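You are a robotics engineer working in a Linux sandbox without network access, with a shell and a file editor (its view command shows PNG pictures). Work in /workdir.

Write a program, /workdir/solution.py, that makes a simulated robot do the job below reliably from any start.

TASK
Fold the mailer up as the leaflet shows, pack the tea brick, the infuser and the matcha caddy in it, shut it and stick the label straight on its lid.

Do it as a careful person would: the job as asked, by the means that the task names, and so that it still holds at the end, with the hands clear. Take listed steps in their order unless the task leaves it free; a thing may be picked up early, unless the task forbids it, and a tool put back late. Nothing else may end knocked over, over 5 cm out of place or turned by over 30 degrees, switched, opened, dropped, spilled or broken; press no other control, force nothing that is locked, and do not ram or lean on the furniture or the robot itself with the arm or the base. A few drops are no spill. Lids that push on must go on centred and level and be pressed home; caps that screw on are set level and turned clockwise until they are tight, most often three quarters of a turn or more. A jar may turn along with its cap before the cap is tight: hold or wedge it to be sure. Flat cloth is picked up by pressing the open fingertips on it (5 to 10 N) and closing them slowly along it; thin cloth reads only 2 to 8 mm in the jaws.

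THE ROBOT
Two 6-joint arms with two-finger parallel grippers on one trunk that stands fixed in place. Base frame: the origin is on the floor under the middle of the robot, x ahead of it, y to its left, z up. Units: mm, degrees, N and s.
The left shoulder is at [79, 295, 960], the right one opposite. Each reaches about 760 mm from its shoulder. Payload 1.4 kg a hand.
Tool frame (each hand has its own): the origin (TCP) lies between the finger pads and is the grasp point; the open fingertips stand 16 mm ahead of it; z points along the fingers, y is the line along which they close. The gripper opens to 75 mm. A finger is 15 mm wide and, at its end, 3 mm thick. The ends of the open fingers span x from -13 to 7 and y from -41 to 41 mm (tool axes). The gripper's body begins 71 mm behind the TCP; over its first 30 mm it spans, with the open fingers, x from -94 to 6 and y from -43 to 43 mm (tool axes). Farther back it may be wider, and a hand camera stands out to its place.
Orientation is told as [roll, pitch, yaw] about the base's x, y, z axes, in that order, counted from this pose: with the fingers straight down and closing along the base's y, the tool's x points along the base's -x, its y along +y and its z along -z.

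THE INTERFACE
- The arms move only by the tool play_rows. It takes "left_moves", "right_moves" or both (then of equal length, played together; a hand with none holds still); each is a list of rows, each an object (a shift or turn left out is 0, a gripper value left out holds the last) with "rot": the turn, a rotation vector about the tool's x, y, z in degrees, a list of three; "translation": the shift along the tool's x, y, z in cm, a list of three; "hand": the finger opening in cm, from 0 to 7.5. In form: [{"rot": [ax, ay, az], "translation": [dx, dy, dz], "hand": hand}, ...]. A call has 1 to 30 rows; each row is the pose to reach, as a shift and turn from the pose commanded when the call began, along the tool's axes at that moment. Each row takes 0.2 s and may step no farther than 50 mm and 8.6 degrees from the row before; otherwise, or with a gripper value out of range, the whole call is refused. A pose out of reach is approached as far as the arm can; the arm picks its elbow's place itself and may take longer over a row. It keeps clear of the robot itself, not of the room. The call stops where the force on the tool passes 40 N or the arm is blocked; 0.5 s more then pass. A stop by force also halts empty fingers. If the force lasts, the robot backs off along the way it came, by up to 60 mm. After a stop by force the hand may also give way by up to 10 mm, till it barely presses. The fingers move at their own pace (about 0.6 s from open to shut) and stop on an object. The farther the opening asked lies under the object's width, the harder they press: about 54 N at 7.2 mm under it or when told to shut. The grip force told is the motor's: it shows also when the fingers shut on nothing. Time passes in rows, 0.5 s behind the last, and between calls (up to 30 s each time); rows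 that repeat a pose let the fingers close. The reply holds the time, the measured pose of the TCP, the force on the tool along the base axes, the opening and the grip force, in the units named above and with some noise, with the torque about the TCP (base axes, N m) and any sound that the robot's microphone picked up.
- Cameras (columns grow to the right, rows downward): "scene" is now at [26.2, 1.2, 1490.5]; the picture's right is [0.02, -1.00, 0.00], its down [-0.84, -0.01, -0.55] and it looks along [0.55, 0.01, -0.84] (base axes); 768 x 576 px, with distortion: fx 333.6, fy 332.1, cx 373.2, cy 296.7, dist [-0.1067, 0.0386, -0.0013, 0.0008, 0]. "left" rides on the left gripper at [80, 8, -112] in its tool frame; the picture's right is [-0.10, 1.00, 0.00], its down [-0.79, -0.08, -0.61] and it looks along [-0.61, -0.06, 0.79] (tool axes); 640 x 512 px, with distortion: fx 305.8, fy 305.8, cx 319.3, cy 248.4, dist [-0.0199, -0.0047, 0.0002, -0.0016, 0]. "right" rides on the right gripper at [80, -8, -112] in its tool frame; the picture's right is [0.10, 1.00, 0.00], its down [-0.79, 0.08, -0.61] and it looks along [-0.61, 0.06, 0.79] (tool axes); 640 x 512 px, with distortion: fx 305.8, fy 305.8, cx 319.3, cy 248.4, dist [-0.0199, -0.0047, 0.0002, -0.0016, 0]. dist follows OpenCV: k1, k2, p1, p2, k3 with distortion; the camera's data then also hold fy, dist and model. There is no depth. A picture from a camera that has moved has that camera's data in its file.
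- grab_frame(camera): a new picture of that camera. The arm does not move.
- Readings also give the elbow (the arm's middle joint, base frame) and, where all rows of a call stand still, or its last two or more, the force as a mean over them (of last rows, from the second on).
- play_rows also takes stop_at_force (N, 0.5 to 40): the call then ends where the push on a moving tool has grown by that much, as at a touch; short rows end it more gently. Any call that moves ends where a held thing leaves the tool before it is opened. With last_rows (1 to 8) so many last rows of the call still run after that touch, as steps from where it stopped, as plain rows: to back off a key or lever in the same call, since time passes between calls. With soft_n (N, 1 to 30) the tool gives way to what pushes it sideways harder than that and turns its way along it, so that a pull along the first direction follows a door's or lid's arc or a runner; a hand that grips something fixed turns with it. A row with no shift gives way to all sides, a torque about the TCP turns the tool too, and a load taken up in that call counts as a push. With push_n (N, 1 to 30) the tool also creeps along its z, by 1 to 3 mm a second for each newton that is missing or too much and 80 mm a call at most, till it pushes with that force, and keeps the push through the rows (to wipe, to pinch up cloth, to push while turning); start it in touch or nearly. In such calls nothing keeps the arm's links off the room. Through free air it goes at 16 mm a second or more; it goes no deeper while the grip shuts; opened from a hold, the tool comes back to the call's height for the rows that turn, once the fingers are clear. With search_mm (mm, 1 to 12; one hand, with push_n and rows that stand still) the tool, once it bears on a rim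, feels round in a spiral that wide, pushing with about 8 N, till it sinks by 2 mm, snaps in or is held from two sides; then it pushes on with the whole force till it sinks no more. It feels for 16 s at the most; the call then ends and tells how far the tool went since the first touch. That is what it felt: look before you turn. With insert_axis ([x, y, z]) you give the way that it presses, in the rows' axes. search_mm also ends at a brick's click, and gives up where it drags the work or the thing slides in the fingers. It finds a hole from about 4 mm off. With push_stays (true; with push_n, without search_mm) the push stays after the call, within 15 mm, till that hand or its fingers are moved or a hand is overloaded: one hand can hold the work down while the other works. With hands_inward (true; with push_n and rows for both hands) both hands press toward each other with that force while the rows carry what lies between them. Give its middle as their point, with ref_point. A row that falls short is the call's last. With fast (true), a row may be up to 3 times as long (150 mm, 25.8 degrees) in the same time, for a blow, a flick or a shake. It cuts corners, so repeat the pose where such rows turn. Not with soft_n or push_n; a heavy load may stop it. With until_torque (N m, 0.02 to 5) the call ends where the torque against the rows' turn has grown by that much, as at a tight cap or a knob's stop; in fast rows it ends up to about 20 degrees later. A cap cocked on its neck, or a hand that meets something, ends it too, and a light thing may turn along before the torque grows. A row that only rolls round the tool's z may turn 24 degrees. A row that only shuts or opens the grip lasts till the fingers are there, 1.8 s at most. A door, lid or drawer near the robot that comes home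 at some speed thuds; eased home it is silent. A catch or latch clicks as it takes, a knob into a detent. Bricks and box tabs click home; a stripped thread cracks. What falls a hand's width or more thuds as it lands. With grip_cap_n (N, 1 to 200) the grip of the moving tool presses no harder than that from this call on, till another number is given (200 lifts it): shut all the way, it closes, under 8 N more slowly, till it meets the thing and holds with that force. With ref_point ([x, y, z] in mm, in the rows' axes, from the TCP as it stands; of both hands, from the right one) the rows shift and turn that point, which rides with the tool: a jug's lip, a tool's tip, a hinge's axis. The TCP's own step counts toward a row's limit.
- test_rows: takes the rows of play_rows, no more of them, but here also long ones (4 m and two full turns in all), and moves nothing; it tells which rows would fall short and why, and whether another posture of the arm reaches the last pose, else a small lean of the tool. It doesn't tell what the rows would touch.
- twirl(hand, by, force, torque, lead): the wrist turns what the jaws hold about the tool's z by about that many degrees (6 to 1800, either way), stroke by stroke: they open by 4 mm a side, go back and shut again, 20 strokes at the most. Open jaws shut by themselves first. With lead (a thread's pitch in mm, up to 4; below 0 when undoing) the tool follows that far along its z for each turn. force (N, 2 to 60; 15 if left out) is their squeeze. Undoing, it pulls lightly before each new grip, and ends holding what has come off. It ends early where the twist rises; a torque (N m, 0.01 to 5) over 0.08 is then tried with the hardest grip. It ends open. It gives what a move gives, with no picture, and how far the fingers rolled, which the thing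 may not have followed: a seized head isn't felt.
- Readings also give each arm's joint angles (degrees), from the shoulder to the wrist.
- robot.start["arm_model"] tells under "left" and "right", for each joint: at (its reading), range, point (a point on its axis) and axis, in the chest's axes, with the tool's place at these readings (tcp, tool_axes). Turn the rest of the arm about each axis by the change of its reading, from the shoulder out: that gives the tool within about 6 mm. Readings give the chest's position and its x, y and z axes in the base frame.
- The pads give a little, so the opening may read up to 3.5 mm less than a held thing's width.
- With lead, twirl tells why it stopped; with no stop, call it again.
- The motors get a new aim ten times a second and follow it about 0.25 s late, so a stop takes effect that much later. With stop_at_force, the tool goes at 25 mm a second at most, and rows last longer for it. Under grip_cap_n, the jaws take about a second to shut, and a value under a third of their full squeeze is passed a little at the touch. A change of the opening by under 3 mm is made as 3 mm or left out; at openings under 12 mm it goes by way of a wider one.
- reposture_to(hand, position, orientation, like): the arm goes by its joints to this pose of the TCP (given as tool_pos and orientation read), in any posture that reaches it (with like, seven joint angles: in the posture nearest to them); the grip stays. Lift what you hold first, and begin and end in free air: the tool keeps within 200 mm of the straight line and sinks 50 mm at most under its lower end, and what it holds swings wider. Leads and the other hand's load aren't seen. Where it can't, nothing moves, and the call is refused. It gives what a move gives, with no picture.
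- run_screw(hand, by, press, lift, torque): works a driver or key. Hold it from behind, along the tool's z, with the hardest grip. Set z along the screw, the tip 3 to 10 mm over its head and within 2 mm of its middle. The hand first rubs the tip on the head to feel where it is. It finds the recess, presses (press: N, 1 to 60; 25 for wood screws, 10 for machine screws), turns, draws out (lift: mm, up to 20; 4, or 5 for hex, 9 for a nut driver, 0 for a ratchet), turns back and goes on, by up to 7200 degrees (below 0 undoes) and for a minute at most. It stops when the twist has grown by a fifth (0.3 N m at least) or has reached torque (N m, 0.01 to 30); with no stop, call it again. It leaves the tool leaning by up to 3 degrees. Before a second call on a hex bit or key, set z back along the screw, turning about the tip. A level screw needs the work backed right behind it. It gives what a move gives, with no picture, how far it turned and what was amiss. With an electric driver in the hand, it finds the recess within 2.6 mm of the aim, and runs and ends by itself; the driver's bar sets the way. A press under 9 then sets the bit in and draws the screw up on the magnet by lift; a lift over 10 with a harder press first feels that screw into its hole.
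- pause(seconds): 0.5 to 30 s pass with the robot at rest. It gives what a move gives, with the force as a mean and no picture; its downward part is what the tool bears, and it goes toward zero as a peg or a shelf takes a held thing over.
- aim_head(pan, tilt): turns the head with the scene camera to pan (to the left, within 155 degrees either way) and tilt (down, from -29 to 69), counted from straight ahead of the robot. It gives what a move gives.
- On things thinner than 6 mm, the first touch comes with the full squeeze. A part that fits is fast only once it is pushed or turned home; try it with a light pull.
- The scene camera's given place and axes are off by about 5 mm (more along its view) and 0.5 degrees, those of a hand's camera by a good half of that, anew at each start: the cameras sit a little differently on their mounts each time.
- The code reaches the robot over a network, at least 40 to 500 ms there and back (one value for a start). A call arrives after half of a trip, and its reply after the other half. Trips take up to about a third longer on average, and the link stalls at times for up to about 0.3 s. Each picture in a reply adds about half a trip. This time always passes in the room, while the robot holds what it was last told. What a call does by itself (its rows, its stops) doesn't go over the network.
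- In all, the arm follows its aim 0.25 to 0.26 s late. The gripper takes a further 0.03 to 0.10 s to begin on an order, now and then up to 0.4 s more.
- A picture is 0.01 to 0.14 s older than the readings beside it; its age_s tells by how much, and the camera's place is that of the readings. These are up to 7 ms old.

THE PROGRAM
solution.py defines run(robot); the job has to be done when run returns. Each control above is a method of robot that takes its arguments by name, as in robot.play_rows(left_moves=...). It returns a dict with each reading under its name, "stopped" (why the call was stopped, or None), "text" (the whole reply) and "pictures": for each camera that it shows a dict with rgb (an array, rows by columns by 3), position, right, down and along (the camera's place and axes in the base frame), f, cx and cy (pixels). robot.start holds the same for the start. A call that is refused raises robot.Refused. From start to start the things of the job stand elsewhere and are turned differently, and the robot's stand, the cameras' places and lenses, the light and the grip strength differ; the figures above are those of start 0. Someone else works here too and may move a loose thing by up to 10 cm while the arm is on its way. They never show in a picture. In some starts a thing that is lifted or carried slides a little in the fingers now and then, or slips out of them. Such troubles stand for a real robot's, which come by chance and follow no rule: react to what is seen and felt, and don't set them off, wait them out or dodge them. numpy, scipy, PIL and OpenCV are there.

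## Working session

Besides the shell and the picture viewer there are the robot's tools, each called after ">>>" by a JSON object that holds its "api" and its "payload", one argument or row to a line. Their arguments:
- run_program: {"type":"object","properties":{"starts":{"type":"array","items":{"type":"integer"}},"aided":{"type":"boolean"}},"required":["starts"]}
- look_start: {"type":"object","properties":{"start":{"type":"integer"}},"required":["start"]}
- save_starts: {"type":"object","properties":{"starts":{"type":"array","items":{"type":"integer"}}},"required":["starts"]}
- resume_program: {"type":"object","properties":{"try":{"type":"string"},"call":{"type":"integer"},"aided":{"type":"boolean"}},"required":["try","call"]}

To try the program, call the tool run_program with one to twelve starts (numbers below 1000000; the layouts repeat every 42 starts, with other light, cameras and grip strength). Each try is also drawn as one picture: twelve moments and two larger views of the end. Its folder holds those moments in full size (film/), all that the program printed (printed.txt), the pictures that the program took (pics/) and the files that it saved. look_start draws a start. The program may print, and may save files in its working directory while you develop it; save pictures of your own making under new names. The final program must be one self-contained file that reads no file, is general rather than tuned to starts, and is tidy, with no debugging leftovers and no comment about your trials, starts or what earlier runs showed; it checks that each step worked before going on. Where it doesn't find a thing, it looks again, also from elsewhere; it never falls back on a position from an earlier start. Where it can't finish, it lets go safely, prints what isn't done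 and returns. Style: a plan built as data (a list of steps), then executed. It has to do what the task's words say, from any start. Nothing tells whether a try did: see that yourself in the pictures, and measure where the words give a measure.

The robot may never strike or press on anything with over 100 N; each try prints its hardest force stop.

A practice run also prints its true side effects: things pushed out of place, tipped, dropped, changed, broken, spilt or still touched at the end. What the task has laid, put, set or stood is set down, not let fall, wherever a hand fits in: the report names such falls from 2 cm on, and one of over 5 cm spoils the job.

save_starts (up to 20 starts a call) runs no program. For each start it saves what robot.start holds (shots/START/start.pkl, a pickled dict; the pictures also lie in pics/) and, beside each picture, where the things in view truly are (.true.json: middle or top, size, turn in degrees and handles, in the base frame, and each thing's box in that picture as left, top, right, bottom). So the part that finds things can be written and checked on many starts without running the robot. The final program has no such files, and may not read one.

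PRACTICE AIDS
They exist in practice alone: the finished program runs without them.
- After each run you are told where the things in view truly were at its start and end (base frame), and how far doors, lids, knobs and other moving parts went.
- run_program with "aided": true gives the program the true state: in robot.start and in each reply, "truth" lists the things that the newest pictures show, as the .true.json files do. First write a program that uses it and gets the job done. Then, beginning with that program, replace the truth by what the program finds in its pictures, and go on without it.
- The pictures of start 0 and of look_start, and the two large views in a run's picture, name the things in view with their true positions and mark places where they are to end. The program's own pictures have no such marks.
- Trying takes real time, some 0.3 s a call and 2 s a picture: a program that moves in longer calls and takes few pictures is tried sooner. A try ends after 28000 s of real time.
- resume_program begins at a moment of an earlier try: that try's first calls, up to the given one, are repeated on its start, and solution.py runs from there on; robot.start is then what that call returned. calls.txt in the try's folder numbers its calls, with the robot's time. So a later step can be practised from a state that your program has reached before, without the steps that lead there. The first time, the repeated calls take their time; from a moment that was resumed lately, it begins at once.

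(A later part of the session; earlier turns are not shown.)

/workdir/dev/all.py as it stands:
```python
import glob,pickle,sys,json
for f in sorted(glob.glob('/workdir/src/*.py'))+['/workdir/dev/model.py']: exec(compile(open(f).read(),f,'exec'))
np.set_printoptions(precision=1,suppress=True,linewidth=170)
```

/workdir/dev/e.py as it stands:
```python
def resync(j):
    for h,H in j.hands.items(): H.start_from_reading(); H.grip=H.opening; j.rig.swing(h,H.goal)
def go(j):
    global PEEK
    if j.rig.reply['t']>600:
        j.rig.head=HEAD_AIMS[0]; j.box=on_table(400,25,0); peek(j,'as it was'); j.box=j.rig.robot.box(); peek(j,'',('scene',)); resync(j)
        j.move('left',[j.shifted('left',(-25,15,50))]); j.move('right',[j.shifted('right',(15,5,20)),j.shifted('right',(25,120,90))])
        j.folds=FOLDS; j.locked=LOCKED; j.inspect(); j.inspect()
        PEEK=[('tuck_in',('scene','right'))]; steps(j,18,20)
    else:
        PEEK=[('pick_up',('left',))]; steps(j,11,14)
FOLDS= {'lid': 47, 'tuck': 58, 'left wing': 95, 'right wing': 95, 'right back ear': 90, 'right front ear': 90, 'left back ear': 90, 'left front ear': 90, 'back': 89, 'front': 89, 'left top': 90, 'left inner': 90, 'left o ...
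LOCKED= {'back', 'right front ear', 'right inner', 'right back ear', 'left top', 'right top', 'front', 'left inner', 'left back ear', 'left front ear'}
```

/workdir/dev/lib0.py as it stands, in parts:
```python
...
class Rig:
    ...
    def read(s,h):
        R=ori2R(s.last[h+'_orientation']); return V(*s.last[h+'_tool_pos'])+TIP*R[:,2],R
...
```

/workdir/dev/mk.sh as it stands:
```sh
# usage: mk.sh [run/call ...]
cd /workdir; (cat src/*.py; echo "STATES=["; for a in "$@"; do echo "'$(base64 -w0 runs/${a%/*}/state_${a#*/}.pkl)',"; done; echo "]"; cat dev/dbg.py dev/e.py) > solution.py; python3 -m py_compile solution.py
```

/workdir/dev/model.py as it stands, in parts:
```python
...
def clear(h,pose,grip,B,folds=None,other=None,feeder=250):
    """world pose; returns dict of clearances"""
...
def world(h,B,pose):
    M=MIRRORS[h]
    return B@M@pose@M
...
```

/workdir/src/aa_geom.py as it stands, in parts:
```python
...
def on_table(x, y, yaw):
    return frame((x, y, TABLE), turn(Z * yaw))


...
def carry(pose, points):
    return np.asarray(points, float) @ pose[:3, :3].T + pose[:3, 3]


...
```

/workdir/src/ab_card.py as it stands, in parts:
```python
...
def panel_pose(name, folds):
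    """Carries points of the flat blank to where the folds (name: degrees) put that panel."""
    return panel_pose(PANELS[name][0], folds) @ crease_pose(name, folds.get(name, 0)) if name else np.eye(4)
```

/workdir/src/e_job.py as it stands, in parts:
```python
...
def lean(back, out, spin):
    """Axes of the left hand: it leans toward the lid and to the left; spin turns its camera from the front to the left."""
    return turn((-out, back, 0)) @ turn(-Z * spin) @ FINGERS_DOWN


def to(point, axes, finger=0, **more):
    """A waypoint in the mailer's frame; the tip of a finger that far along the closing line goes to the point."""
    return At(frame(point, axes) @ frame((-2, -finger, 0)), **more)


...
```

>>> {"api": "resume_program", "payload": {
  "try": "107_start31",
  "call": 303,
  "aided": true
}}

```text
start 31: the program ran to its end; ended at 766 s after 201 calls; force stops 0; side effects: none; picture: runs/110_start31/film.png
truly, at the start (base frame, mm): mailer middle [322.0, 12.0, 741.0], turned -110.0 degrees; tea brick middle [405.0, 365.0, 755.0], turned -115.0 degrees; mailer inside top [326.0, 11.0, 743.0], turned -110.0 degrees; infuser middle [479.0, 328.0, 757.0], turned -119.0 degrees; matcha caddy middle [340.0, 412.0, 757.0], turned -119.0 degrees; label middle [353.0, -322.0, 815.0], turned -88.0 degrees; mailer right outer wall middle [281.0, -102.0, 741.0], turned to -0.0 degrees (shut 90.0, open 0.0); mailer right front ear middle [206.0, -68.0, 741.0], turned to -0.0 degrees (shut 90.0, open 0.0); order tray middle [411.0, 366.0, 744.0], turned -119.0 degrees; mailer right wall top middle [270.0, -131.0, 741.0], turned to 0.0 degrees (shut 90.0, open 0.0); mailer front wall middle [244.0, 40.0, 741.0], turned to 0.0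 degrees (shut 90.0, open 0.0); mailer right inner wall middle [260.0, -159.0, 741.0], turned to 0.0 degrees (shut 90.0, open 0.0); mailer right back ear middle [360.0, -123.0, 741.0], turned to 0.0 degrees (shut 90.0, open 0.0); mailer back wall middle [400.0, -16.0, 741.0], turned to -0.0 degrees (shut 90.0, open 0.0); mailer left inner wall middle [384.0, 183.0, 741.0], turned to 0.0 degrees (shut 90.0, open 0.0); mailer right lid wing middle [443.0, -140.0, 741.0], turned to 0.0 degrees (shut 90.0, open 0.0)
truly, at the end (base frame, mm): mailer middle [357.0, 112.0, 741.0], turned -106.0 degrees; tea brick middle [341.0, 66.0, 752.0], turned 163.0 degrees; infuser middle [338.0, 116.0, 754.0], turned -179.0 degrees; matcha caddy middle [380.0, 152.0, 754.0], turned -177.0 degrees; label middle [353.0, -322.0, 815.0], turned -88.0 degrees; mailer left lid wing middle [387.0, 186.0, 831.0], turned to 94.6 degrees (shut 90.0, open 0.0); mailer left wall top middle [382.0, 198.0, 797.0], turned to 80.5 degrees (shut 90.0, open 0.0); mailer left outer wall middle [383.0, 201.0, 769.0], turned to 89.6 degrees (shut 90.0, open 0.0); mailer left inner wall middle [381.0, 195.0, 771.0], turned to 98.6 degrees (shut 90.0, open 0.0); order tray middle [411.0, 366.0, 744.0], turned -119.0 degrees; mailer tuck flap middle [332.0, 119.0, 876.0], turned to 80.8 degrees (shut 90.0, open 0.0); mailer right lid wing middle [342.0, 32.0, 831.0], turned to 94.4 degrees (shut 90.0, open 0.0); mailer lid middle [381.0, 104.0, 841.0], turned to 33.7 degrees (shut 90.0, open 0.0); mailer right wall top middle [331.0, 25.0, 797.0], turned to 80.5 degrees (shut 90.0, open 0.0); mailer right outer wall middle [330.0, 22.0, 769.0], turned to 89.6 degrees (shut 90.0, open 0.0); mailer right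 inner wall middle [332.0, 29.0, 771.0], turned to 98.7 degrees (shut 90.0, open 0.0)
truly, parts that move: mailer right outer wall turns from 90 (shut) to 0 (open) degrees: -0 at the start, -0.1 to 90.3 on the way, 89.6 at the end; mailer right front ear turns from 90 (shut) to 0 (open) degrees: -0 at the start, -4.7 to 153.7 on the way, 89.5 at the end; mailer right wall top turns from 90 (shut) to 0 (open) degrees: 0 at the start, 0 to 98.3 on the way, 80.5 at the end; mailer front wall turns from 90 (shut) to 0 (open) degrees: 0 at the start, 0 to 137.5 on the way, 89.6 at the end; mailer right inner wall turns from 90 (shut) to 0 (open) degrees: 0 at the start, 0 to 111.4 on the way, 98.7 at the end; mailer right back ear turns from 90 (shut) to 0 (open) degrees: 0 at the start, -73.4 to 156.9 on the way, 89.5 at the end; mailer back wall turns from 90 (shut) to 0 (open) degrees: -0 at the start, -0.6 to 161 on the way, 90.8 at the end; mailer left inner wall turns from 90 (shut) to 0 (open) degrees: 0 at the start, 0 to 113.1 on the way, 98.6 at the end
```

```bash
cd /workdir; d=$(ls -d runs/* | tail -1); echo $d; sed -e 's/ lw=9[0-9] rw=9[0-9]//' $d/log.txt | cut -c1-170; sh dev/mk.sh 109_start65/217
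```

```text
runs/110_start31
     3 as it was l(-34,-30,85)d(96,-485,-115)F(-1,-1,3)g40.3 r(57,-11,20)d(186,492,-181)F(5,0,13)g60.6 f=90 b=90 l=64 t=107 lt=80 rfe=90 rbe=90 ro=90 rt=80 ri=99 rw=95 bo
     4  l(-30,-32,85)d(104,-484,-115)F(-1,-1,3)g40.3 r(61,-11,20)d(178,495,-181)F(5,0,13)g60.6 f=90 b=90 l=64 t=107 lt=80 rfe=90 rbe=90 ro=90 rt=80 ri=99 rw=95 box(0,0,0)
  12 sight (89,92,77) (398,24,-2) d(2,-3,-1) l=45/43 t=58/62/95 lo=89 ro=91 
  16 sight (90,93,78) (398,24,-2) d(2,-3,-1) l=45/43 t=57? lw=93/95 rw=97/95 lo=89 ro=90 
[16] t=619 tuck_in
     19 tuck_in l(-4,201,123)d(0,2,-4)F(-2,1,0)g75.0 r(65,-10,20)d(0,-3,-3)F(7,0,14)g60.6 l=43 t=62 box(-2,3,1)
     22 tuck_in l(-32,-32,145)d(-2,-1,-2)F(-1,-1,2)g40.1 r(65,-10,20)d(0,-3,-3)F(5,2,14)g60.6 l=43 t=62 box(-2,3,1)
     25 tuck_in l(-30,-30,98)d(-7,1,-8)F(-4,-2,5)g40.3 r(58,-10,20)d(0,-3,-3)F(5,1,13)g60.6 l=60 t=109 box(-5,4,0)
     28 tuck_in l(-26,-28,88)d(1,3,-2)F(-3,1,4)g40.3 r(58,-10,20)d(0,-3,-3)F(6,1,14)g60.6 l=59 t=117 box(-5,4,0)
     31 tuck_in l(-27,-29,75)d(7,3,6)F(-3,0,6)g40.3 r(58,-10,20)d(0,-3,-3)F(5,1,14)g60.6 l=68 t=120 box(-5,4,0)
     34 tuck_in l(-29,-30,74)d(4,1,5)F(1,-1,3)g40.7 r(58,-10,20)d(0,-3,-3)F(5,0,14)g60.6 l=69 t=119 box(-5,4,0)
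     37 tuck_in l(-31,-30,72)d(3,1,3)F(0,0,4)g52.4 r(58,-10,20)d(0,-3,-3)F(5,0,13)g60.6 l=67 t=110 box(-5,4,0)
     40 tuck_in l(-55,-19,106)d(3,-2,2)F(4,-3,0)g52.6 r(58,-10,20)d(0,-3,-3)F(4,-1,13)g60.6 l=54 t=76 box(-6,7,-1)
     43 tuck_in l(-55,-19,106)d(3,-2,2)F(3,-2,-1)g52.6 r(88,-129,113)d(1,0,-1)F(-2,1,-2)g61.6 l=54 t=75 box(-6,7,-1)
  47 sight (83,95,78) (401,28,-3) d(2,-4,0) l=46/43 t=100/68 lw=92/95 rw=98/95 lo=88 ro=91/90 
[47] t=643 tuck_in
     50 tuck_in l(-11,193,124)d(0,0,-2)F(-4,-1,0)g74.7 r(62,-11,20)d(-2,-4,-3)F(4,0,15)g60.6 l=43 t=68 box(-2,4,0)
     53 tuck_in l(-28,-32,123)d(-6,0,-4)F(-6,3,1)g39.7 r(62,-11,20)d(-2,-4,-3)F(5,0,14)g60.6 l=43 t=93 box(-2,4,0)
     56 tuck_in l(-25,-29,100)d(-2,2,-5)F(-4,-1,4)g39.9 r(55,-11,20)d(-2,-4,-3)F(5,-1,14)g60.6 l=50 t=119 box(-8,4,0)
     59 tuck_in l(-22,-28,92)d(6,3,2)F(-2,-1,4)g39.9 r(55,-11,20)d(-2,-4,-3)F(5,0,14)g60.6 l=53 t=126 box(-8,4,0)
     62 tuck_in l(-22,-29,77)d(12,2,8)F(-1,2,5)g40.3 r(55,-11,20)d(-2,-4,-3)F(4,0,16)g60.6 l=63 t=130 box(-8,4,0)
     65 tuck_in l(-24,-31,76)d(9,0,7)F(0,0,4)g40.3 r(55,-11,20)d(-2,-4,-3)F(5,0,14)g60.6 l=64 t=130 box(-8,4,0)
     68 tuck_in l(-28,-31,73)d(6,0,4)F(0,1,4)g51.9 r(55,-11,20)d(-2,-4,-3)F(5,1,14)g60.6 l=62 t=119 box(-8,4,0)
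     71 tuck_in l(-56,-16,104)d(3,0,0)F(3,-2,1)g51.7 r(55,-11,20)d(-2,-4,-3)F(5,0,15)g60.6 l=47 t=102 box(-27,16,3)
     74 tuck_in l(-56,-16,104)d(3,0,0)F(4,-2,0)g51.7 r(84,-129,110)d(-3,0,-3)F(-2,0,-2)g61.6 l=47 t=101 box(-27,16,3)
  78 sight (90,94,76) (385,44,-2) d(2,-3,0) l=39/37 t=100? lw=92/95 rw=100/94 lo=89 ro=90 
[78] t=668 tuck_in
     81 tuck_in l(7,183,125)d(-1,0,-1)F(-4,-1,0)g74.7 r(61,-10,20)d(-3,-2,-3)F(6,1,14)g60.4 l=37 box(-2,3,0)
     84 tuck_in l(-21,-32,135)d(-6,-1,-2)F(-3,1,1)g39.7 r(61,-10,20)d(-3,-2,-3)F(5,1,14)g60.6 l=37 t=93 box(-2,3,0)
     87 tuck_in l(-27,-30,102)d(-3,1,-4)F(-2,-1,3)g39.7 r(52,-10,20)d(-3,-2,-3)F(5,0,14)g60.6 l=48 t=121 box(-11,3,-1)
     90 tuck_in l(-23,-29,92)d(5,2,2)F(-1,0,6)g39.9 r(52,-10,20)d(-3,-2,-3)F(6,0,14)g60.6 l=52 t=128 box(-11,3,-1)
     93 tuck_in l(-21,-29,77)d(13,2,9)F(0,-2,3)g40.1 r(52,-10,20)d(-3,-2,-3)F(5,1,13)g60.4 l=62 t=134 box(-11,3,-1)
     96 tuck_in l(-24,-31,76)d(10,0,8)F(1,0,5)g40.3 r(52,-10,20)d(-3,-2,-3)F(5,0,13)g60.6 l=62 t=133 box(-11,3,-1)
     99 tuck_in l(-26,-31,75)d(8,0,6)F(1,0,2)g54.5 r(52,-10,20)d(-3,-2,-3)F(6,1,13)g60.6 l=57 t=120 box(-11,3,-1)
     102 tuck_in l(-54,-13,109)d(5,3,5)F(2,-1,2)g53.4 r(52,-10,20)d(-3,-2,-3)F(5,0,13)g60.6 l=36 t=96 box(-44,21,3)
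     105 tuck_in l(-57,-13,106)d(1,3,2)F(0,0,0)g53.4 r(85,-128,113)d(-2,2,0)F(1,1,-2)g61.6 l=38 t=94 box(-44,21,3)
  109 sight (92,91,89) (372,77,-11) d(3,-4,0) l=35/34 t=99/78 lw=90/95 rw=92/94 lo=89 ro=90? 
[109] t=694 tuck_in
     112 tuck_in l(-4,169,124)d(-1,2,-2)F(-4,-2,0)g75.0 r(62,-11,20)d(-3,-3,-3)F(3,1,14)g60.6 l=34 box(-3,4,0)
     115 tuck_in l(-15,-32,139)d(-4,0,-4)F(-4,0,2)g40.1 r(62,-11,20)d(-3,-3,-3)F(4,1,14)g60.6 l=36 t=95 box(-1,4,1)
     118 tuck_in l(-25,-31,101)d(-1,1,-4)F(-2,0,4)g40.1 r(58,-11,20)d(-3,-3,-3)F(3,1,14)g60.6 l=52 t=115 box(-4,4,0)
     121 tuck_in l(-21,-30,94)d(6,1,4)F(1,0,3)g40.3 r(58,-11,20)d(-2,-3,-3)F(5,0,15)g60.6 l=54 t=122 box(-4,4,0)
     124 tuck_in l(-21,-32,79)d(12,0,10)F(-1,2,4)g40.3 r(58,-11,20)d(-2,-3,-3)F(3,0,16)g60.6 l=63 t=127 box(-4,4,0)
     127 tuck_in l(-23,-29,105)d(1,2,0)F(-4,0,4)g40.1 r(55,-11,20)d(-3,-3,-3)F(4,2,15)g60.6 l=48 t=120 box(-7,5,0)
     130 tuck_in l(-22,-30,93)d(6,2,3)F(-1,2,5)g40.3 r(55,-11,20)d(-2,-3,-3)F(3,1,15)g60.6 l=52 t=126 box(-7,5,0)
     133 tuck_in l(-21,-30,80)d(12,1,11)F(0,0,5)g40.3 r(55,-11,20)d(-2,-3,-3)F(4,1,15)g60.6 l=61 t=130 box(-7,5,0)
     136 tuck_in l(-23,-29,102)d(1,2,-3)F(-3,1,4)g40.3 r(52,-11,20)d(-3,-3,-3)F(3,1,14)g60.6 l=46 t=124 box(-9,5,0)
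     139 tuck_in l(-21,-29,94)d(7,2,4)F(-1,1,4)g40.3 r(52,-11,20)d(-2,-3,-3)F(3,1,14)g60.6 l=49 t=130 box(-9,5,0)
     142 tuck_in l(-20,-30,80)d(14,1,11)F(-2,1,4)g40.3 r(52,-11,20)d(-2,-3,-3)F(4,1,14)g60.6 l=59 t=134 box(-9,5,0)
     145 tuck_in l(-44,-30,177)d(-2,2,-1)F(0,2,-4)g40.1 r(52,-11,20)d(-3,-3,-3)F(5,-1,14)g60.6 l=34 t=79 box(-9,5,0)
     148 tuck_in l(-44,-30,178)d(-1,2,-1)F(1,0,-2)g40.1 r(85,-129,113)d(-1,0,0)F(4,2,-2)g61.6 l=34 t=79 box(-10,5,0)
  152 sight (92,96,89) (374,79,-11) d(2,-2,0) l=36 t=99/79 lw=90/95 rw=91/94 lo=90 ro=91 
[152] t=730 tuck_in
     155 tuck_in l(-14,196,124)d(-2,0,-3)F(-4,-3,0)g75.0 r(63,-10,20)d(-2,-3,-4)F(4,0,15)g60.6 l=34 box(-2,2,0)
     158 tuck_in l(-18,-31,137)d(-7,1,-6)F(-6,1,0)g40.1 r(63,-10,19)d(-2,-3,-4)F(4,0,14)g60.6 l=36 t=94 box(0,2,0)
     161 tuck_in l(-24,-29,102)d(0,2,-4)F(-2,-1,2)g40.1 r(55,-10,19)d(-2,-3,-4)F(5,0,14)g60.6 l=48 t=120 box(-7,5,-1)
     164 tuck_in l(-20,-29,94)d(8,2,4)F(-1,0,5)g40.3 r(55,-10,19)d(-2,-3,-4)F(4,0,14)g60.6 l=51 t=127 box(-7,5,-1)
     167 tuck_in l(-20,-30,79)d(13,2,10)F(0,1,4)g40.3 r(55,-10,19)d(-2,-3,-4)F(3,0,15)g60.6 l=61 t=131 box(-7,5,-1)
     170 tuck_in l(-23,-29,101)d(1,3,-4)F(-3,-1,4)g40.1 r(52,-10,19)d(-2,-3,-4)F(5,0,14)g60.6 l=46 t=125 box(-9,6,-1)
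     173 tuck_in l(-20,-29,93)d(8,3,3)F(0,1,6)g40.3 r(52,-10,19)d(-2,-3,-4)F(5,0,14)g60.6 l=50 t=131 box(-9,6,-1)
     176 tuck_in l(-20,-29,79)d(13,2,10)F(0,1,4)g40.3 r(52,-10,19)d(-2,-3,-4)F(5,0,15)g60.6 l=59 t=134 box(-9,6,-1)
     179 tuck_in l(-23,-29,104)d(1,2,-2)F(-3,0,3)g40.3 r(49,-10,19)d(-2,-3,-4)F(4,0,14)g60.6 l=44 t=126 box(-12,6,-1)
     182 tuck_in l(-21,-29,95)d(7,2,5)F(-1,0,4)g40.3 r(49,-10,19)d(-2,-3,-4)F(3,0,14)g60.6 l=47 t=132 box(-12,6,-1)
     185 tuck_in l(-20,-31,79)d(14,1,10)F(0,1,5)g40.3 r(49,-10,19)d(-2,-3,-4)F(4,0,14)g60.6 l=58 t=137 box(-12,6,-1)
     188 tuck_in l(-21,-31,77)d(12,0,9)F(1,1,3)g40.5 r(49,-10,19)d(-2,-3,-4)F(4,-1,14)g60.6 l=58 t=136 box(-12,6,-1)
     191 tuck_in l(-23,-31,76)d(10,0,7)F(1,1,2)g52.8 r(49,-10,19)d(-2,-3,-4)F(3,0,14)g60.6 l=55 t=122 box(-12,6,-1)
     194 tuck_in l(-59,-12,105)d(-1,4,1)F(5,-2,-1)g52.8 r(49,-10,19)d(-2,-3,-4)F(5,-1,15)g60.6 l=40 t=104 box(-40,29,0)
     197 tuck_in l(-60,-12,105)d(-1,4,1)F(4,0,-2)g52.8 r(88,-131,112)d(1,-1,-1)F(4,1,-4)g61.6 l=40 t=104 box(-40,29,0)
  201 sight (94,90,88) (359,109,-16) d(2,-3,0) l=35/34 t=94/81 lw=88/95 rw=92/94 lo=90 ro=90 
STOP 201 given up
```

>>> {"api": "resume_program", "payload": {
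  "try": "109_start65",
  "call": 217,
  "aided": true
}}

```text
start 65: the program ran to its end; ended at 552 s after 77 calls; force stops 0; side effects: none; picture: runs/111_start65/film.png
truly, at the start (base frame, mm): mailer middle [347.0, -49.0, 741.0], turned -108.0 degrees; tea brick middle [455.0, 288.0, 755.0], turned -71.0 degrees; mailer inside top [351.0, -50.0, 743.0], turned -108.0 degrees; infuser middle [535.0, 313.0, 757.0], turned -75.0 degrees; matcha caddy middle [376.0, 276.0, 757.0], turned -75.0 degrees; label middle [348.0, -356.0, 815.0], turned -93.0 degrees; mailer right outer wall middle [310.0, -164.0, 741.0], turned to -0.0 degrees (shut 90.0, open 0.0); mailer front wall middle [269.0, -23.0, 741.0], turned to 0.0 degrees (shut 90.0, open 0.0); mailer right front ear middle [234.0, -132.0, 741.0], turned to -0.0 degrees (shut 90.0, open 0.0); mailer right wall top middle [300.0, -193.0, 741.0], turned to 0.0 degrees (shut 90.0, open 0.0); mailer left inner wall middle [404.0, 124.0, 741.0], turned to 0.0 degrees (shut 90.0, open 0.0); mailer back wall middle [426.0, -74.0, 741.0], turned to -0.0 degrees (shut 90.0, open 0.0); mailer right back ear middle [390.0, -183.0, 741.0], turned to 0.0 degrees (shut 90.0, open 0.0); mailer left front ear middle [305.0, 85.0, 741.0], turned to -0.0 degrees (shut 90.0, open 0.0); mailer left wall top middle [394.0, 96.0, 741.0], turned to 0.0 degrees (shut 90.0, open 0.0); mailer right inner wall middle [291.0, -222.0, 741.0], turned to 0.0 degrees (shut 90.0, open 0.0)
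truly, at the end (base frame, mm): mailer middle [396.0, -12.0, 741.0], turned -87.0 degrees; tea brick middle [399.0, -57.0, 752.0], turned 2.0 degrees; mailer inside top [400.0, -12.0, 743.0], turned -87.0 degrees; infuser middle [383.0, -12.0, 754.0], turned -156.0 degrees; matcha caddy middle [412.0, 33.0, 754.0], turned 137.0 degrees; label middle [348.0, -356.0, 815.0], turned -93.0 degrees; mailer left lid wing middle [459.0, 94.0, 850.0], turned to 6.4 degrees (shut 90.0, open 0.0); mailer right lid wing middle [473.0, -109.0, 849.0], turned to 0.0 degrees (shut 90.0, open 0.0); mailer right wall top middle [401.0, -102.0, 797.0], turned to 80.3 degrees (shut 90.0, open 0.0); mailer left wall top middle [390.0, 78.0, 797.0], turned to 82.3 degrees (shut 90.0, open 0.0); mailer right outer wall middle [401.0, -105.0, 769.0], turned to 89.6 degrees (shut 90.0, open 0.0); mailer left outer wall middle [390.0, 82.0, 769.0], turned to 89.5 degrees (shut 90.0, open 0.0); mailer right inner wall middle [401.0, -98.0, 771.0], turned to 98.9 degrees (shut 90.0, open 0.0); mailer left back ear middle [422.0, 80.0, 768.0], turned to 89.5 degrees (shut 90.0, open 0.0); mailer right front ear middle [370.0, -104.0, 768.0], turned to 89.5 degrees (shut 90.0, open 0.0); mailer left inner wall middle [391.0, 75.0, 770.0], turned to 96.9 degrees (shut 90.0, open 0.0)
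truly, parts that move: mailer right outer wall turns from 90 (shut) to 0 (open) degrees: -0 at the start, -0.1 to 90.2 on the way, 89.6 at the end; mailer front wall turns from 90 (shut) to 0 (open) degrees: 0 at the start, 0 to 139.6 on the way, 89.6 at the end; mailer right front ear turns from 90 (shut) to 0 (open) degrees: -0 at the start, -9.8 to 155.5 on the way, 89.5 at the end; mailer right wall top turns from 90 (shut) to 0 (open) degrees: 0 at the start, 0 to 98.3 on the way, 80.3 at the end; mailer left inner wall turns from 90 (shut) to 0 (open) degrees: 0 at the start, 0 to 110.8 on the way, 96.9 at the end; mailer back wall turns from 90 (shut) to 0 (open) degrees: -0 at the start, -0.8 to 161 on the way, 89.2 at the end; mailer right back ear turns from 90 (shut) to 0 (open) degrees: 0 at the start, -73.4 to 157.2 on the way, 89.5 at the end; mailer left front ear turns from 90 (shut) to 0 (open) degrees: -0 at the start, -9.8 to 153.6 on the way, 89.5 at the end
```

```bash
cd /workdir; d=$(ls -d runs/* | tail -1); echo $d; sed -e 's/ r(.*//' $d/log.txt | cut -c1-130
```

```text
runs/111_start65
[217] t=452 pack tea brick
     219 find l(54,300,103)d(-2,1,-3)F(-4,-1,-1)g75.0
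  220 seek tea brick 0.92 d(-3,0,-1) at(93,300,15,17,0)
  223 seek tea brick 0.92 d(-6,-3,0) at(93,300,15,17,0)
     225 find l(87,299,107)d(0,1,1)F(-4,1,0)g75.0
  226 seek tea brick 0.93 d(-3,0,-1) at(93,300,15,17,0)
     229 slide_clear l(75,272,65)d(-1,0,-1)F(-1,1,-2)g0.0
     231 find l(91,301,107)d(1,0,1)F(-2,1,-2)g75.0
  232 seek tea brick 0.92 d(-3,0,-2) at(81,276,15,16,0)
  234 seek tea brick 0.95 d(-5,-3,0) at(81,276,15,16,0)
     236 find l(72,274,104)d(-3,1,-2)F(-4,2,0)g75.0
  237 seek tea brick 0.96 d(-3,0,1) at(81,276,15,16,0)
     239 pick_up l(77,273,12)d(-2,-1,-1)F(0,0,2)g66.1
     241 pick_up l(77,273,12)d(-2,-1,-2)F(-1,0,3)g45.4
     243 pick_up l(78,274,48)d(0,0,-1)F(-1,0,-3)g45.4
  245 sight (62,99) (397,-10,0) d(-4,3,-1) l=-15/-17 lw=11/6 lo=91 ro=90 
  253 sight (60,97,98) (396,-12,0) d(-6,1,-1) l=-15 lw=7 lo=90 ro=90 
  254 seek tea brick 0.72 d(8,0,2) at(-1,-45,12,-2,0)
[254] t=501 pack infuser
     256 find l(129,320,105)d(-1,0,-1)F(-6,0,0)g75.0
  257 seek infuser 0.57 d(-6,3,0) at(138,323,17,14,0)
     259 pick_up l(133,326,13)d(0,0,-1)F(1,0,3)g64.1
     261 pick_up l(133,326,12)d(0,0,-2)F(-2,0,2)g42.3
     263 pick_up l(133,326,50)d(0,0,0)F(-1,-1,-3)g42.3
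  265 sight (61,98) (397,-10,0) d(-5,3,-1) l=-15 lw=8 lo=90? ro=90 
  273 sight (58,96,92) (390,-10,3) d(-6,2,0) l=-14 lw=7 lo=89 ro=90 
  274 seek infuser 0.70 d(-2,-3,0) at(-13,1,14,21,0)
[274] t=524 pack matcha caddy
     276 find l(-8,284,108)d(0,0,2)F(4,1,0)g75.0
  277 seek matcha caddy 0.89 d(0,-2,0) at(-5,289,17,12,0)
     279 pick_up l(-5,289,12)d(-1,1,-2)F(-1,0,3)g75.0
     281 pick_up l(-5,289,11)d(-1,1,-3)F(0,0,1)g53.8
     283 pick_up l(-3,290,50)d(0,2,0)F(-2,0,-1)g53.8
  285 sight (58,91) (391,-9,3) d(-5,3,0) l=-14 lw=8? lo=90 ro=89 
  293 sight (58,96,93) (390,-10,3) d(-6,2,0) l=-14 lw=8 lo=89 ro=90 
  294 seek matcha caddy 0.73 d(-1,-2,0) at(18,44,14,44,0)
[294] t=551 END
```

```bash
cd /workdir && python3 - <<'E'
exec(open('/workdir/dev/data.py').read())
def top(lid,back,grip,u=184): return to(carry(panel_pose('lid',{'back':90,'lid':lid}),(u,-32,-3)),lean(back,25,90),grip/2).pose
def flap(lid,tuck): return to(carry(panel_pose("tuck", {"back": 90, "lid": lid, "tuck": tuck}), (247, -32, -1)),lean(-35,25,90),-20).pose
print(flap(74,107)[:3,3],top(74,-35,40)[:3,3])
for x,y in ((402,25),(395,-30),(440,60)):
  B=on_table(x,y,0); other=(world('right',B,to((63,28,0),lean(-1,48,0),31).pose),62)
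  print(x,y,[round(clear('left',B@flap(*a),40,B,None,other)['arm']) for a in ((40,60),(53,113),(62,114),(74,107))])
  for back,grip in ((-30,45),(-25,50),(-20,50),(-15,50)):
    print('  ',back,grip,*[f"{lid}: arm {clear('left',B@top(lid,back,grip),grip,B,None,other)['arm']:.0f} low {carry(top(lid,back,grip),(2,-grip/2,0))[[0,2]]}" for lid in (74,80,86)])
E
```

```text
[-33.6 -31.3  68.8] [-30.7 -36.4  70.5]
402 25 [60, 34, 31, 35]
   -30 45 74: arm 33 low [-53.1  59. ] 80: arm 32 low [-55.3  51.6] 86: arm 30 low [-56.7  44. ]
   -25 50 74: arm 34 low [-59.4  60.4] 80: arm 32 low [-61.6  53. ] 86: arm 30 low [-63.   45.4]
   -20 50 74: arm 34 low [-61.1  64.3] 80: arm 31 low [-63.3  56.9] 86: arm 31 low [-64.6  49.3]
   -15 50 74: arm 35 low [-62.4  68.3] 80: arm 31 low [-64.5  60.9] 86: arm 31 low [-65.9  53.3]
395 -30 [60, 34, 31, 35]
   -30 45 74: arm 33 low [-53.1  59. ] 80: arm 32 low [-55.3  51.6] 86: arm 30 low [-56.7  44. ]
   -25 50 74: arm 34 low [-59.4  60.4] 80: arm 32 low [-61.6  53. ] 86: arm 30 low [-63.   45.4]
   -20 50 74: arm 34 low [-61.1  64.3] 80: arm 31 low [-63.3  56.9] 86: arm 31 low [-64.6  49.3]
   -15 50 74: arm 35 low [-62.4  68.3] 80: arm 31 low [-64.5  60.9] 86: arm 31 low [-65.9  53.3]
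440 60 [60, 34, 31, 35]
   -30 45 74: arm 33 low [-53.1  59. ] 80: arm 32 low [-55.3  51.6] 86: arm 30 low [-56.7  44. ]
   -25 50 74: arm 34 low [-59.4  60.4] 80: arm 32 low [-61.6  53. ] 86: arm 30 low [-63.   45.4]
   -20 50 74: arm 34 low [-61.1  64.3] 80: arm 31 low [-63.3  56.9] 86: arm 31 low [-64.6  49.3]
   -15 50 74: arm 35 low [-62.4  68.3] 80: arm 31 low [-64.5  60.9] 86: arm 31 low [-65.9  53.3]
```

```bash
cd /workdir && cat src/h_pack.py
```

```text
# ---------------------------------------------------------------- packing

# name: width in the jaws, spin and roll of the hand over the mailer, and the fingertips' way down into it
GOODS = {"tea brick": (46, 0, 11, [(0, -30, 78), (0, -38, 20), (0, -51, 16), (0, -51, 11)]),
         "infuser": (44, 83, 2, [(-9, 12, 80), (-12, 9, 18), (-15, -1, 14), (-15, -1, 10)]),
         "matcha caddy": (55, 90, -15, [(6, 44, 82), (14, 47, 46), (19, 47, 22), (20, 39, 19), (20, 39, 14.5)])}


def packing_line(job):
    """The mailer's y for packing: the hand's camera needs room between the brick and the lid."""
    x, y, _ = job.places["tea brick"][:3, 3]
    return job.between_things(np.clip(y - 300, -35, 25) if x > 400 else 25, 190, 195)


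def lean_lid_back(job):
    def lid(angle, **more):
        return to(carry(panel_pose("lid", {"back": 89, "lid": angle}), (190, 55, CARD + 2)), lean(-45, 20, 0), **more)

    clamp(job, "left", 33)
    carry_to(job, "left", packing_line(job), 0)
    job.expected = {"lid": -18}
    job.move("right", [lid(25, grip=0), lid(0), lid(-43, push=(1.5, 0, -1), speed=80), At(rows=10), lid(-10, push=0), lid(20)])
    unclamp(job, "left")


def is_packed(job, name):
    job.inspect()
    place, score = seek_thing(job.rig.look("scene"), name, job.box @ frame(CARD * Z), 70)
    return score > 0.4 and (np.abs(carry(inverse(job.box), place[:3, 3])) < (38, 68, 9)).all()


def neighbours(name):
    return list(GOODS)[list(GOODS).index(name) + 1:]


def finger_room(job, name, grasp):
    """How far the open fingers stay from the goods that are still on the tray."""
    fingers = carry(grasp, [(x, side * (GOODS[name][0] / 2 + 13), min(x, 0)) for x in (4, -6, -16) for side in (-1, 1)])
    return min((np.linalg.norm((fingers - job.places[other][:3, 3])[:, :2], axis=1).min() - GOODS[other][0] / 2
                for other in neighbours(name)), default=np.inf)


def choose_grasp(job, name):
    """Pose and tilt of the least tilted grasp that is in reach, clear of the neighbours, and keeps the camera off the lid."""
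    def grasp(heading, back, roll):
        axes = turn(Z * heading) @ turn(X * roll) @ lean(back - 25, 0, 0)
        return place @ to((0, 0, 7 + abs(roll) / 6), axes).pose, np.hypot(back, roll)

    def merit(choice):
        pose, tilt = choice
        room = arm.room(At(pose), At(frame(45 * Z) @ pose))
        u, v, _ = job.local("left", pose @ arm.mount)[:3, 3]
        return 3 * min(room, 6) + room / 20 + min(max(15 - u, v - 160), 0) + min(finger_room(job, name, pose), 14) - tilt

    arm, place = job.hands["left"], job.find("left", name)
    headings, rolls = ((0, 180), range(-12, 13, 3)) if THINGS[name][2] else (range(0, 360, 10), (0,))
    return max(itertools.starmap(grasp, itertools.product(headings, range(-18, 16, 3), rolls)), key=merit)


def slide_clear(job, name, grasp):
    """Presses on the thing's top and slides it to where the fingers fit between it and its neighbours."""
    shift = max((vec(x, y, 0) for x, y in itertools.product(range(-30, 31, 3), repeat=2)),
                key=lambda shift: min(finger_room(job, name, frame(shift) @ grasp), 18) - np.linalg.norm(shift) / 3)
    top = frame((THINGS[name][0][:, 2].max() - 7) * Z) @ grasp
    job.rig.move({"left": [At(frame(25 * Z) @ top, 0, speed=150), At(top), At(push=-3 * Z),
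                           At(frame(shift) @ top, push=1.7 * unit(shift + 1e-6) - 3 * Z), At(rows=2), At(push=0, rows=4),
                           At(frame(shift + 40 * Z) @ top, speed=80)]}, speed=30)


def pick_up(job, name):
    """Returns the tilt of the grasp. After a miss it looks where the goods are now."""
    arm, width = job.hands["left"], GOODS[name][0]
    for _ in range(4):
        grasp, tilt = choose_grasp(job, name)
        if finger_room(job, name, grasp) < 7:
            slide_clear(job, name, grasp)
            grasp, tilt = choose_grasp(job, name)
        job.rig.move({"left": [At(frame(45 * Z) @ grasp, width + 20), At(grasp, speed=80)], "right": [job.placed("right", WATCH)]})
        if gap(arm.pose, arm.goal)[2] < 7:
            job.rig.move({"left": [At(grip=width - 9)]})
        if abs(arm.opening - width + 1) < 4.5:
            job.taken["left"] = grasp
            job.rig.move({"left": [At(frame(36 * Z) @ grasp)]}, speed=80)
            return tilt
        job.rig.move({"left": [At(grip=width + 20, rows=3), At(frame(120 * Z) @ grasp @ frame(-20 * Z))]})
        for other in (name, *neighbours(name)):
            job.search_thing(other, 330)
    raise Trouble(f"the {name} is not in the fingers")


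def pack(job, name):
    width, spin, roll, way = GOODS[name]
    arm, tilt = job.hands["left"], pick_up(job, name)
    job.sight(["right"])
    axes, way = turn(-Z * spin) @ turn(-X * roll) @ lean(-25, 0, 0), way + tilt / 3.5 * Z
    beside, aside = turn(Z * spin / 4) @ axes, max(job.local("left", arm.goal)[1, 3], 260)
    job.move("left", [to((0, aside, 50), beside), to((-15, 150, 50), beside), to((-15, 145, 82), beside), to(way[0], axes)])
    require(arm.opening > width - 5.5, f"the {name} has slipped out")
    job.move("left", [to(point, axes) for point in way[1:]], speed=60)
    require(gap(arm.pose, arm.goal)[2] < 10, f"the {name} does not go down to the floor")
    job.move("left", [At(grip=width + 6)])
    del job.taken["left"]
    job.move("left", [job.shifted("left", (-5, 8, 70), speed=80), job.shifted("left", (-20, 100, 100))])


# ---------------------------------------------------------------- shutting the lid


def crease_flap(job, hand, name, point, slant, bent, eased):
    """Takes a flap of the lid by its edge and leads lid and flap to two pairs of angles in turn."""
    def held(lid, angle, out=0):
        return by_edge(panel_pose(name, {"back": 89, "lid": lid, name: angle}), point, slant, out)

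    flap = name.replace("left", hand)
    job.folds.setdefault(flap, 0)
    clamp(job, OTHER[hand], 33)
    job.sight([hand])
    first, job.expected = (job.folds["lid"], job.folds[flap]), {"lid": -14, flap: eased[1]}
    near = held(*first)
    near.pose[:3, :3] = held(first[0], max(first[1], 18)).pose[:3, :3]
    job.move(hand, [At(near.pose @ frame(-60 * Z), 45, speed=220), near, At(grip=0, rows=5)])
    require(job.hands[hand].opening > 0.5, f"the {flap} is not in the fingers")
    for start, end, rows in ((first, bent, 15), (bent, eased, 1)):
        job.move(hand, [held(*angles) for angles in np.linspace(start, end, 5)[1:]] + [At(rows=rows)], speed=90)
    job.move(hand, [At(grip=30)])
    job.move(hand, [held(*eased, 60)])


def fold_wing(job, hand):
    """Bends a wing halfway, then squeezes it against the lid so that it stays square to it."""
    def astride(v, behind, ahead, **more):
        middle = panel_pose("lid", {"back": 89, "lid": -14}) @ frame((ahead - behind) / 2 * Z)
        return by_edge(middle, (172, v), 35, grip=ahead + behind, **more)

    crease_flap(job, hand, "left wing", (183, 113), 33, (np.interp(job.box[0, 3], (410, 440), (-28, -24)), 112), (-14, 60))
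    job.expected[f"{hand} wing"] = 94
    job.move(hand, [astride(135, 20, 29, speed=150), astride(105, 20, 29, speed=150), astride(76, 18, 29), astride(60, 7, 24),
                    astride(50, 7, 15), astride(47, 7, 6.5), At(rows=25)], speed=50)
    job.move(hand, [astride(50, 12, 55, rows=4)])
    job.move(hand, [astride(135, 12, 55)])
    unclamp(job, OTHER[hand])


def fold_tuck(job):
    crease_flap(job, "left", "tuck", (245, 42), 49, (-45, 110), (-5, 58))
    unclamp(job, "right")


def wings_in(job):
    """Presses on the tuck flap beside its crease, slowly, since a quick or level push would shove the mailer away."""
    def ridge(lid, **more):
        return to(carry(panel_pose("tuck", {**job.folds, "lid": lid}), (229, 0, 0)), lean(-7, 35, 0), **more)

    lid, job.expected = job.folds["lid"], {"lid": 42}
    job.move("left", [At(frame((0, v, 20)) @ ridge(lid).pose, 0, speed=220) for v in (130, 0)] + [ridge(lid)], speed=60)
    job.move("left", [ridge(angle, push=-1.5 * Z) for angle in np.linspace(lid, 72, 6)[1:]] + [At(rows=15)], speed=15)
    job.move("left", [ridge(45, push=0), ridge(25), At(frame((0, 130, 10)) @ ridge(25).pose)])


def tuck_in(job):
    """With the right fingers planted behind the mailer, bends the tuck flap under and leads it behind the front wall."""
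    def flap(lid, tuck, off=0, **more):
        def point(lid, tuck):
            return carry(panel_pose("tuck", {"back": 90, "lid": lid, "tuck": tuck}), (247, -32, -1 - off))

        levers = np.degrees([point(lid + 1, tuck), point(lid, tuck + 1)] - point(lid, tuck))
        force = np.linalg.pinv(levers) @ (4 * (lid - 25), 2.4 * (tuck - 60))
        return to(point(lid, tuck), lean(-35, 25, 90), -20, grip=40, push=0 if off else force, **more)

    def behind(*point, **more):
        return to(point, lean(-1, 48, 0), 31, **more)

    arm, now, job.expected = job.hands["left"], (job.folds["lid"] - 3, job.folds["tuck"]), {"lid": 72, "tuck": 100}
    job.move("right", [behind(85, 150, 90, grip=62, speed=220), behind(74, 33, 20), behind(63, 28, 0, speed=30), At(push=-12 * Z),
                       At(push=(-2.5, 0, -12))])
    job.move("left", [flap(*now, off=50, speed=220), flap(*now, off=2)], speed=40)
    slack = job.local("right", job.hands["right"].pose)[0, 3] - 58
    for further in (slack + 3 * (job.attempt % 3), 3, 3):
        job.box = job.box @ frame(further * X)
        job.move("left", [flap(48, 98), flap(53, 113)], speed=40)
        job.move("left", [flap(62, 114)], speed=40)
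        job.move("left", [flap(74, 107)], speed=40)
        if gap(arm.pose, arm.goal)[2] < 10:
            job.move("left", [At(push=0, rows=2)])
            job.move("left", [At(grip=53)])
            job.move("left", [job.shifted("left", (-25, 15, 35))])
            break
    else:
        job.move("left", [flap(53, 105), flap(*now), flap(*now, off=50)], speed=40)
    job.move("right", [At(push=0, rows=3), behind(74, 33, 20), behind(85, 150, 90)])


def press_lid(job):
    if job.folds["lid"] < 58:
        tuck_in(job)
    above, job.expected = lean(-10, 25, 90), {"lid": 90, "tuck": 90}
    job.move("left", [to((-30, 0, 140), above, grip=0), to((-22, 0, 90), above), to((-30, 0, 57), above, push=-3 * Z, speed=40),
                      At(push=-8 * Z), At(rows=20)])
    job.move("left", [At(push=0, rows=2), to((-42, 30, 110), above)])
```

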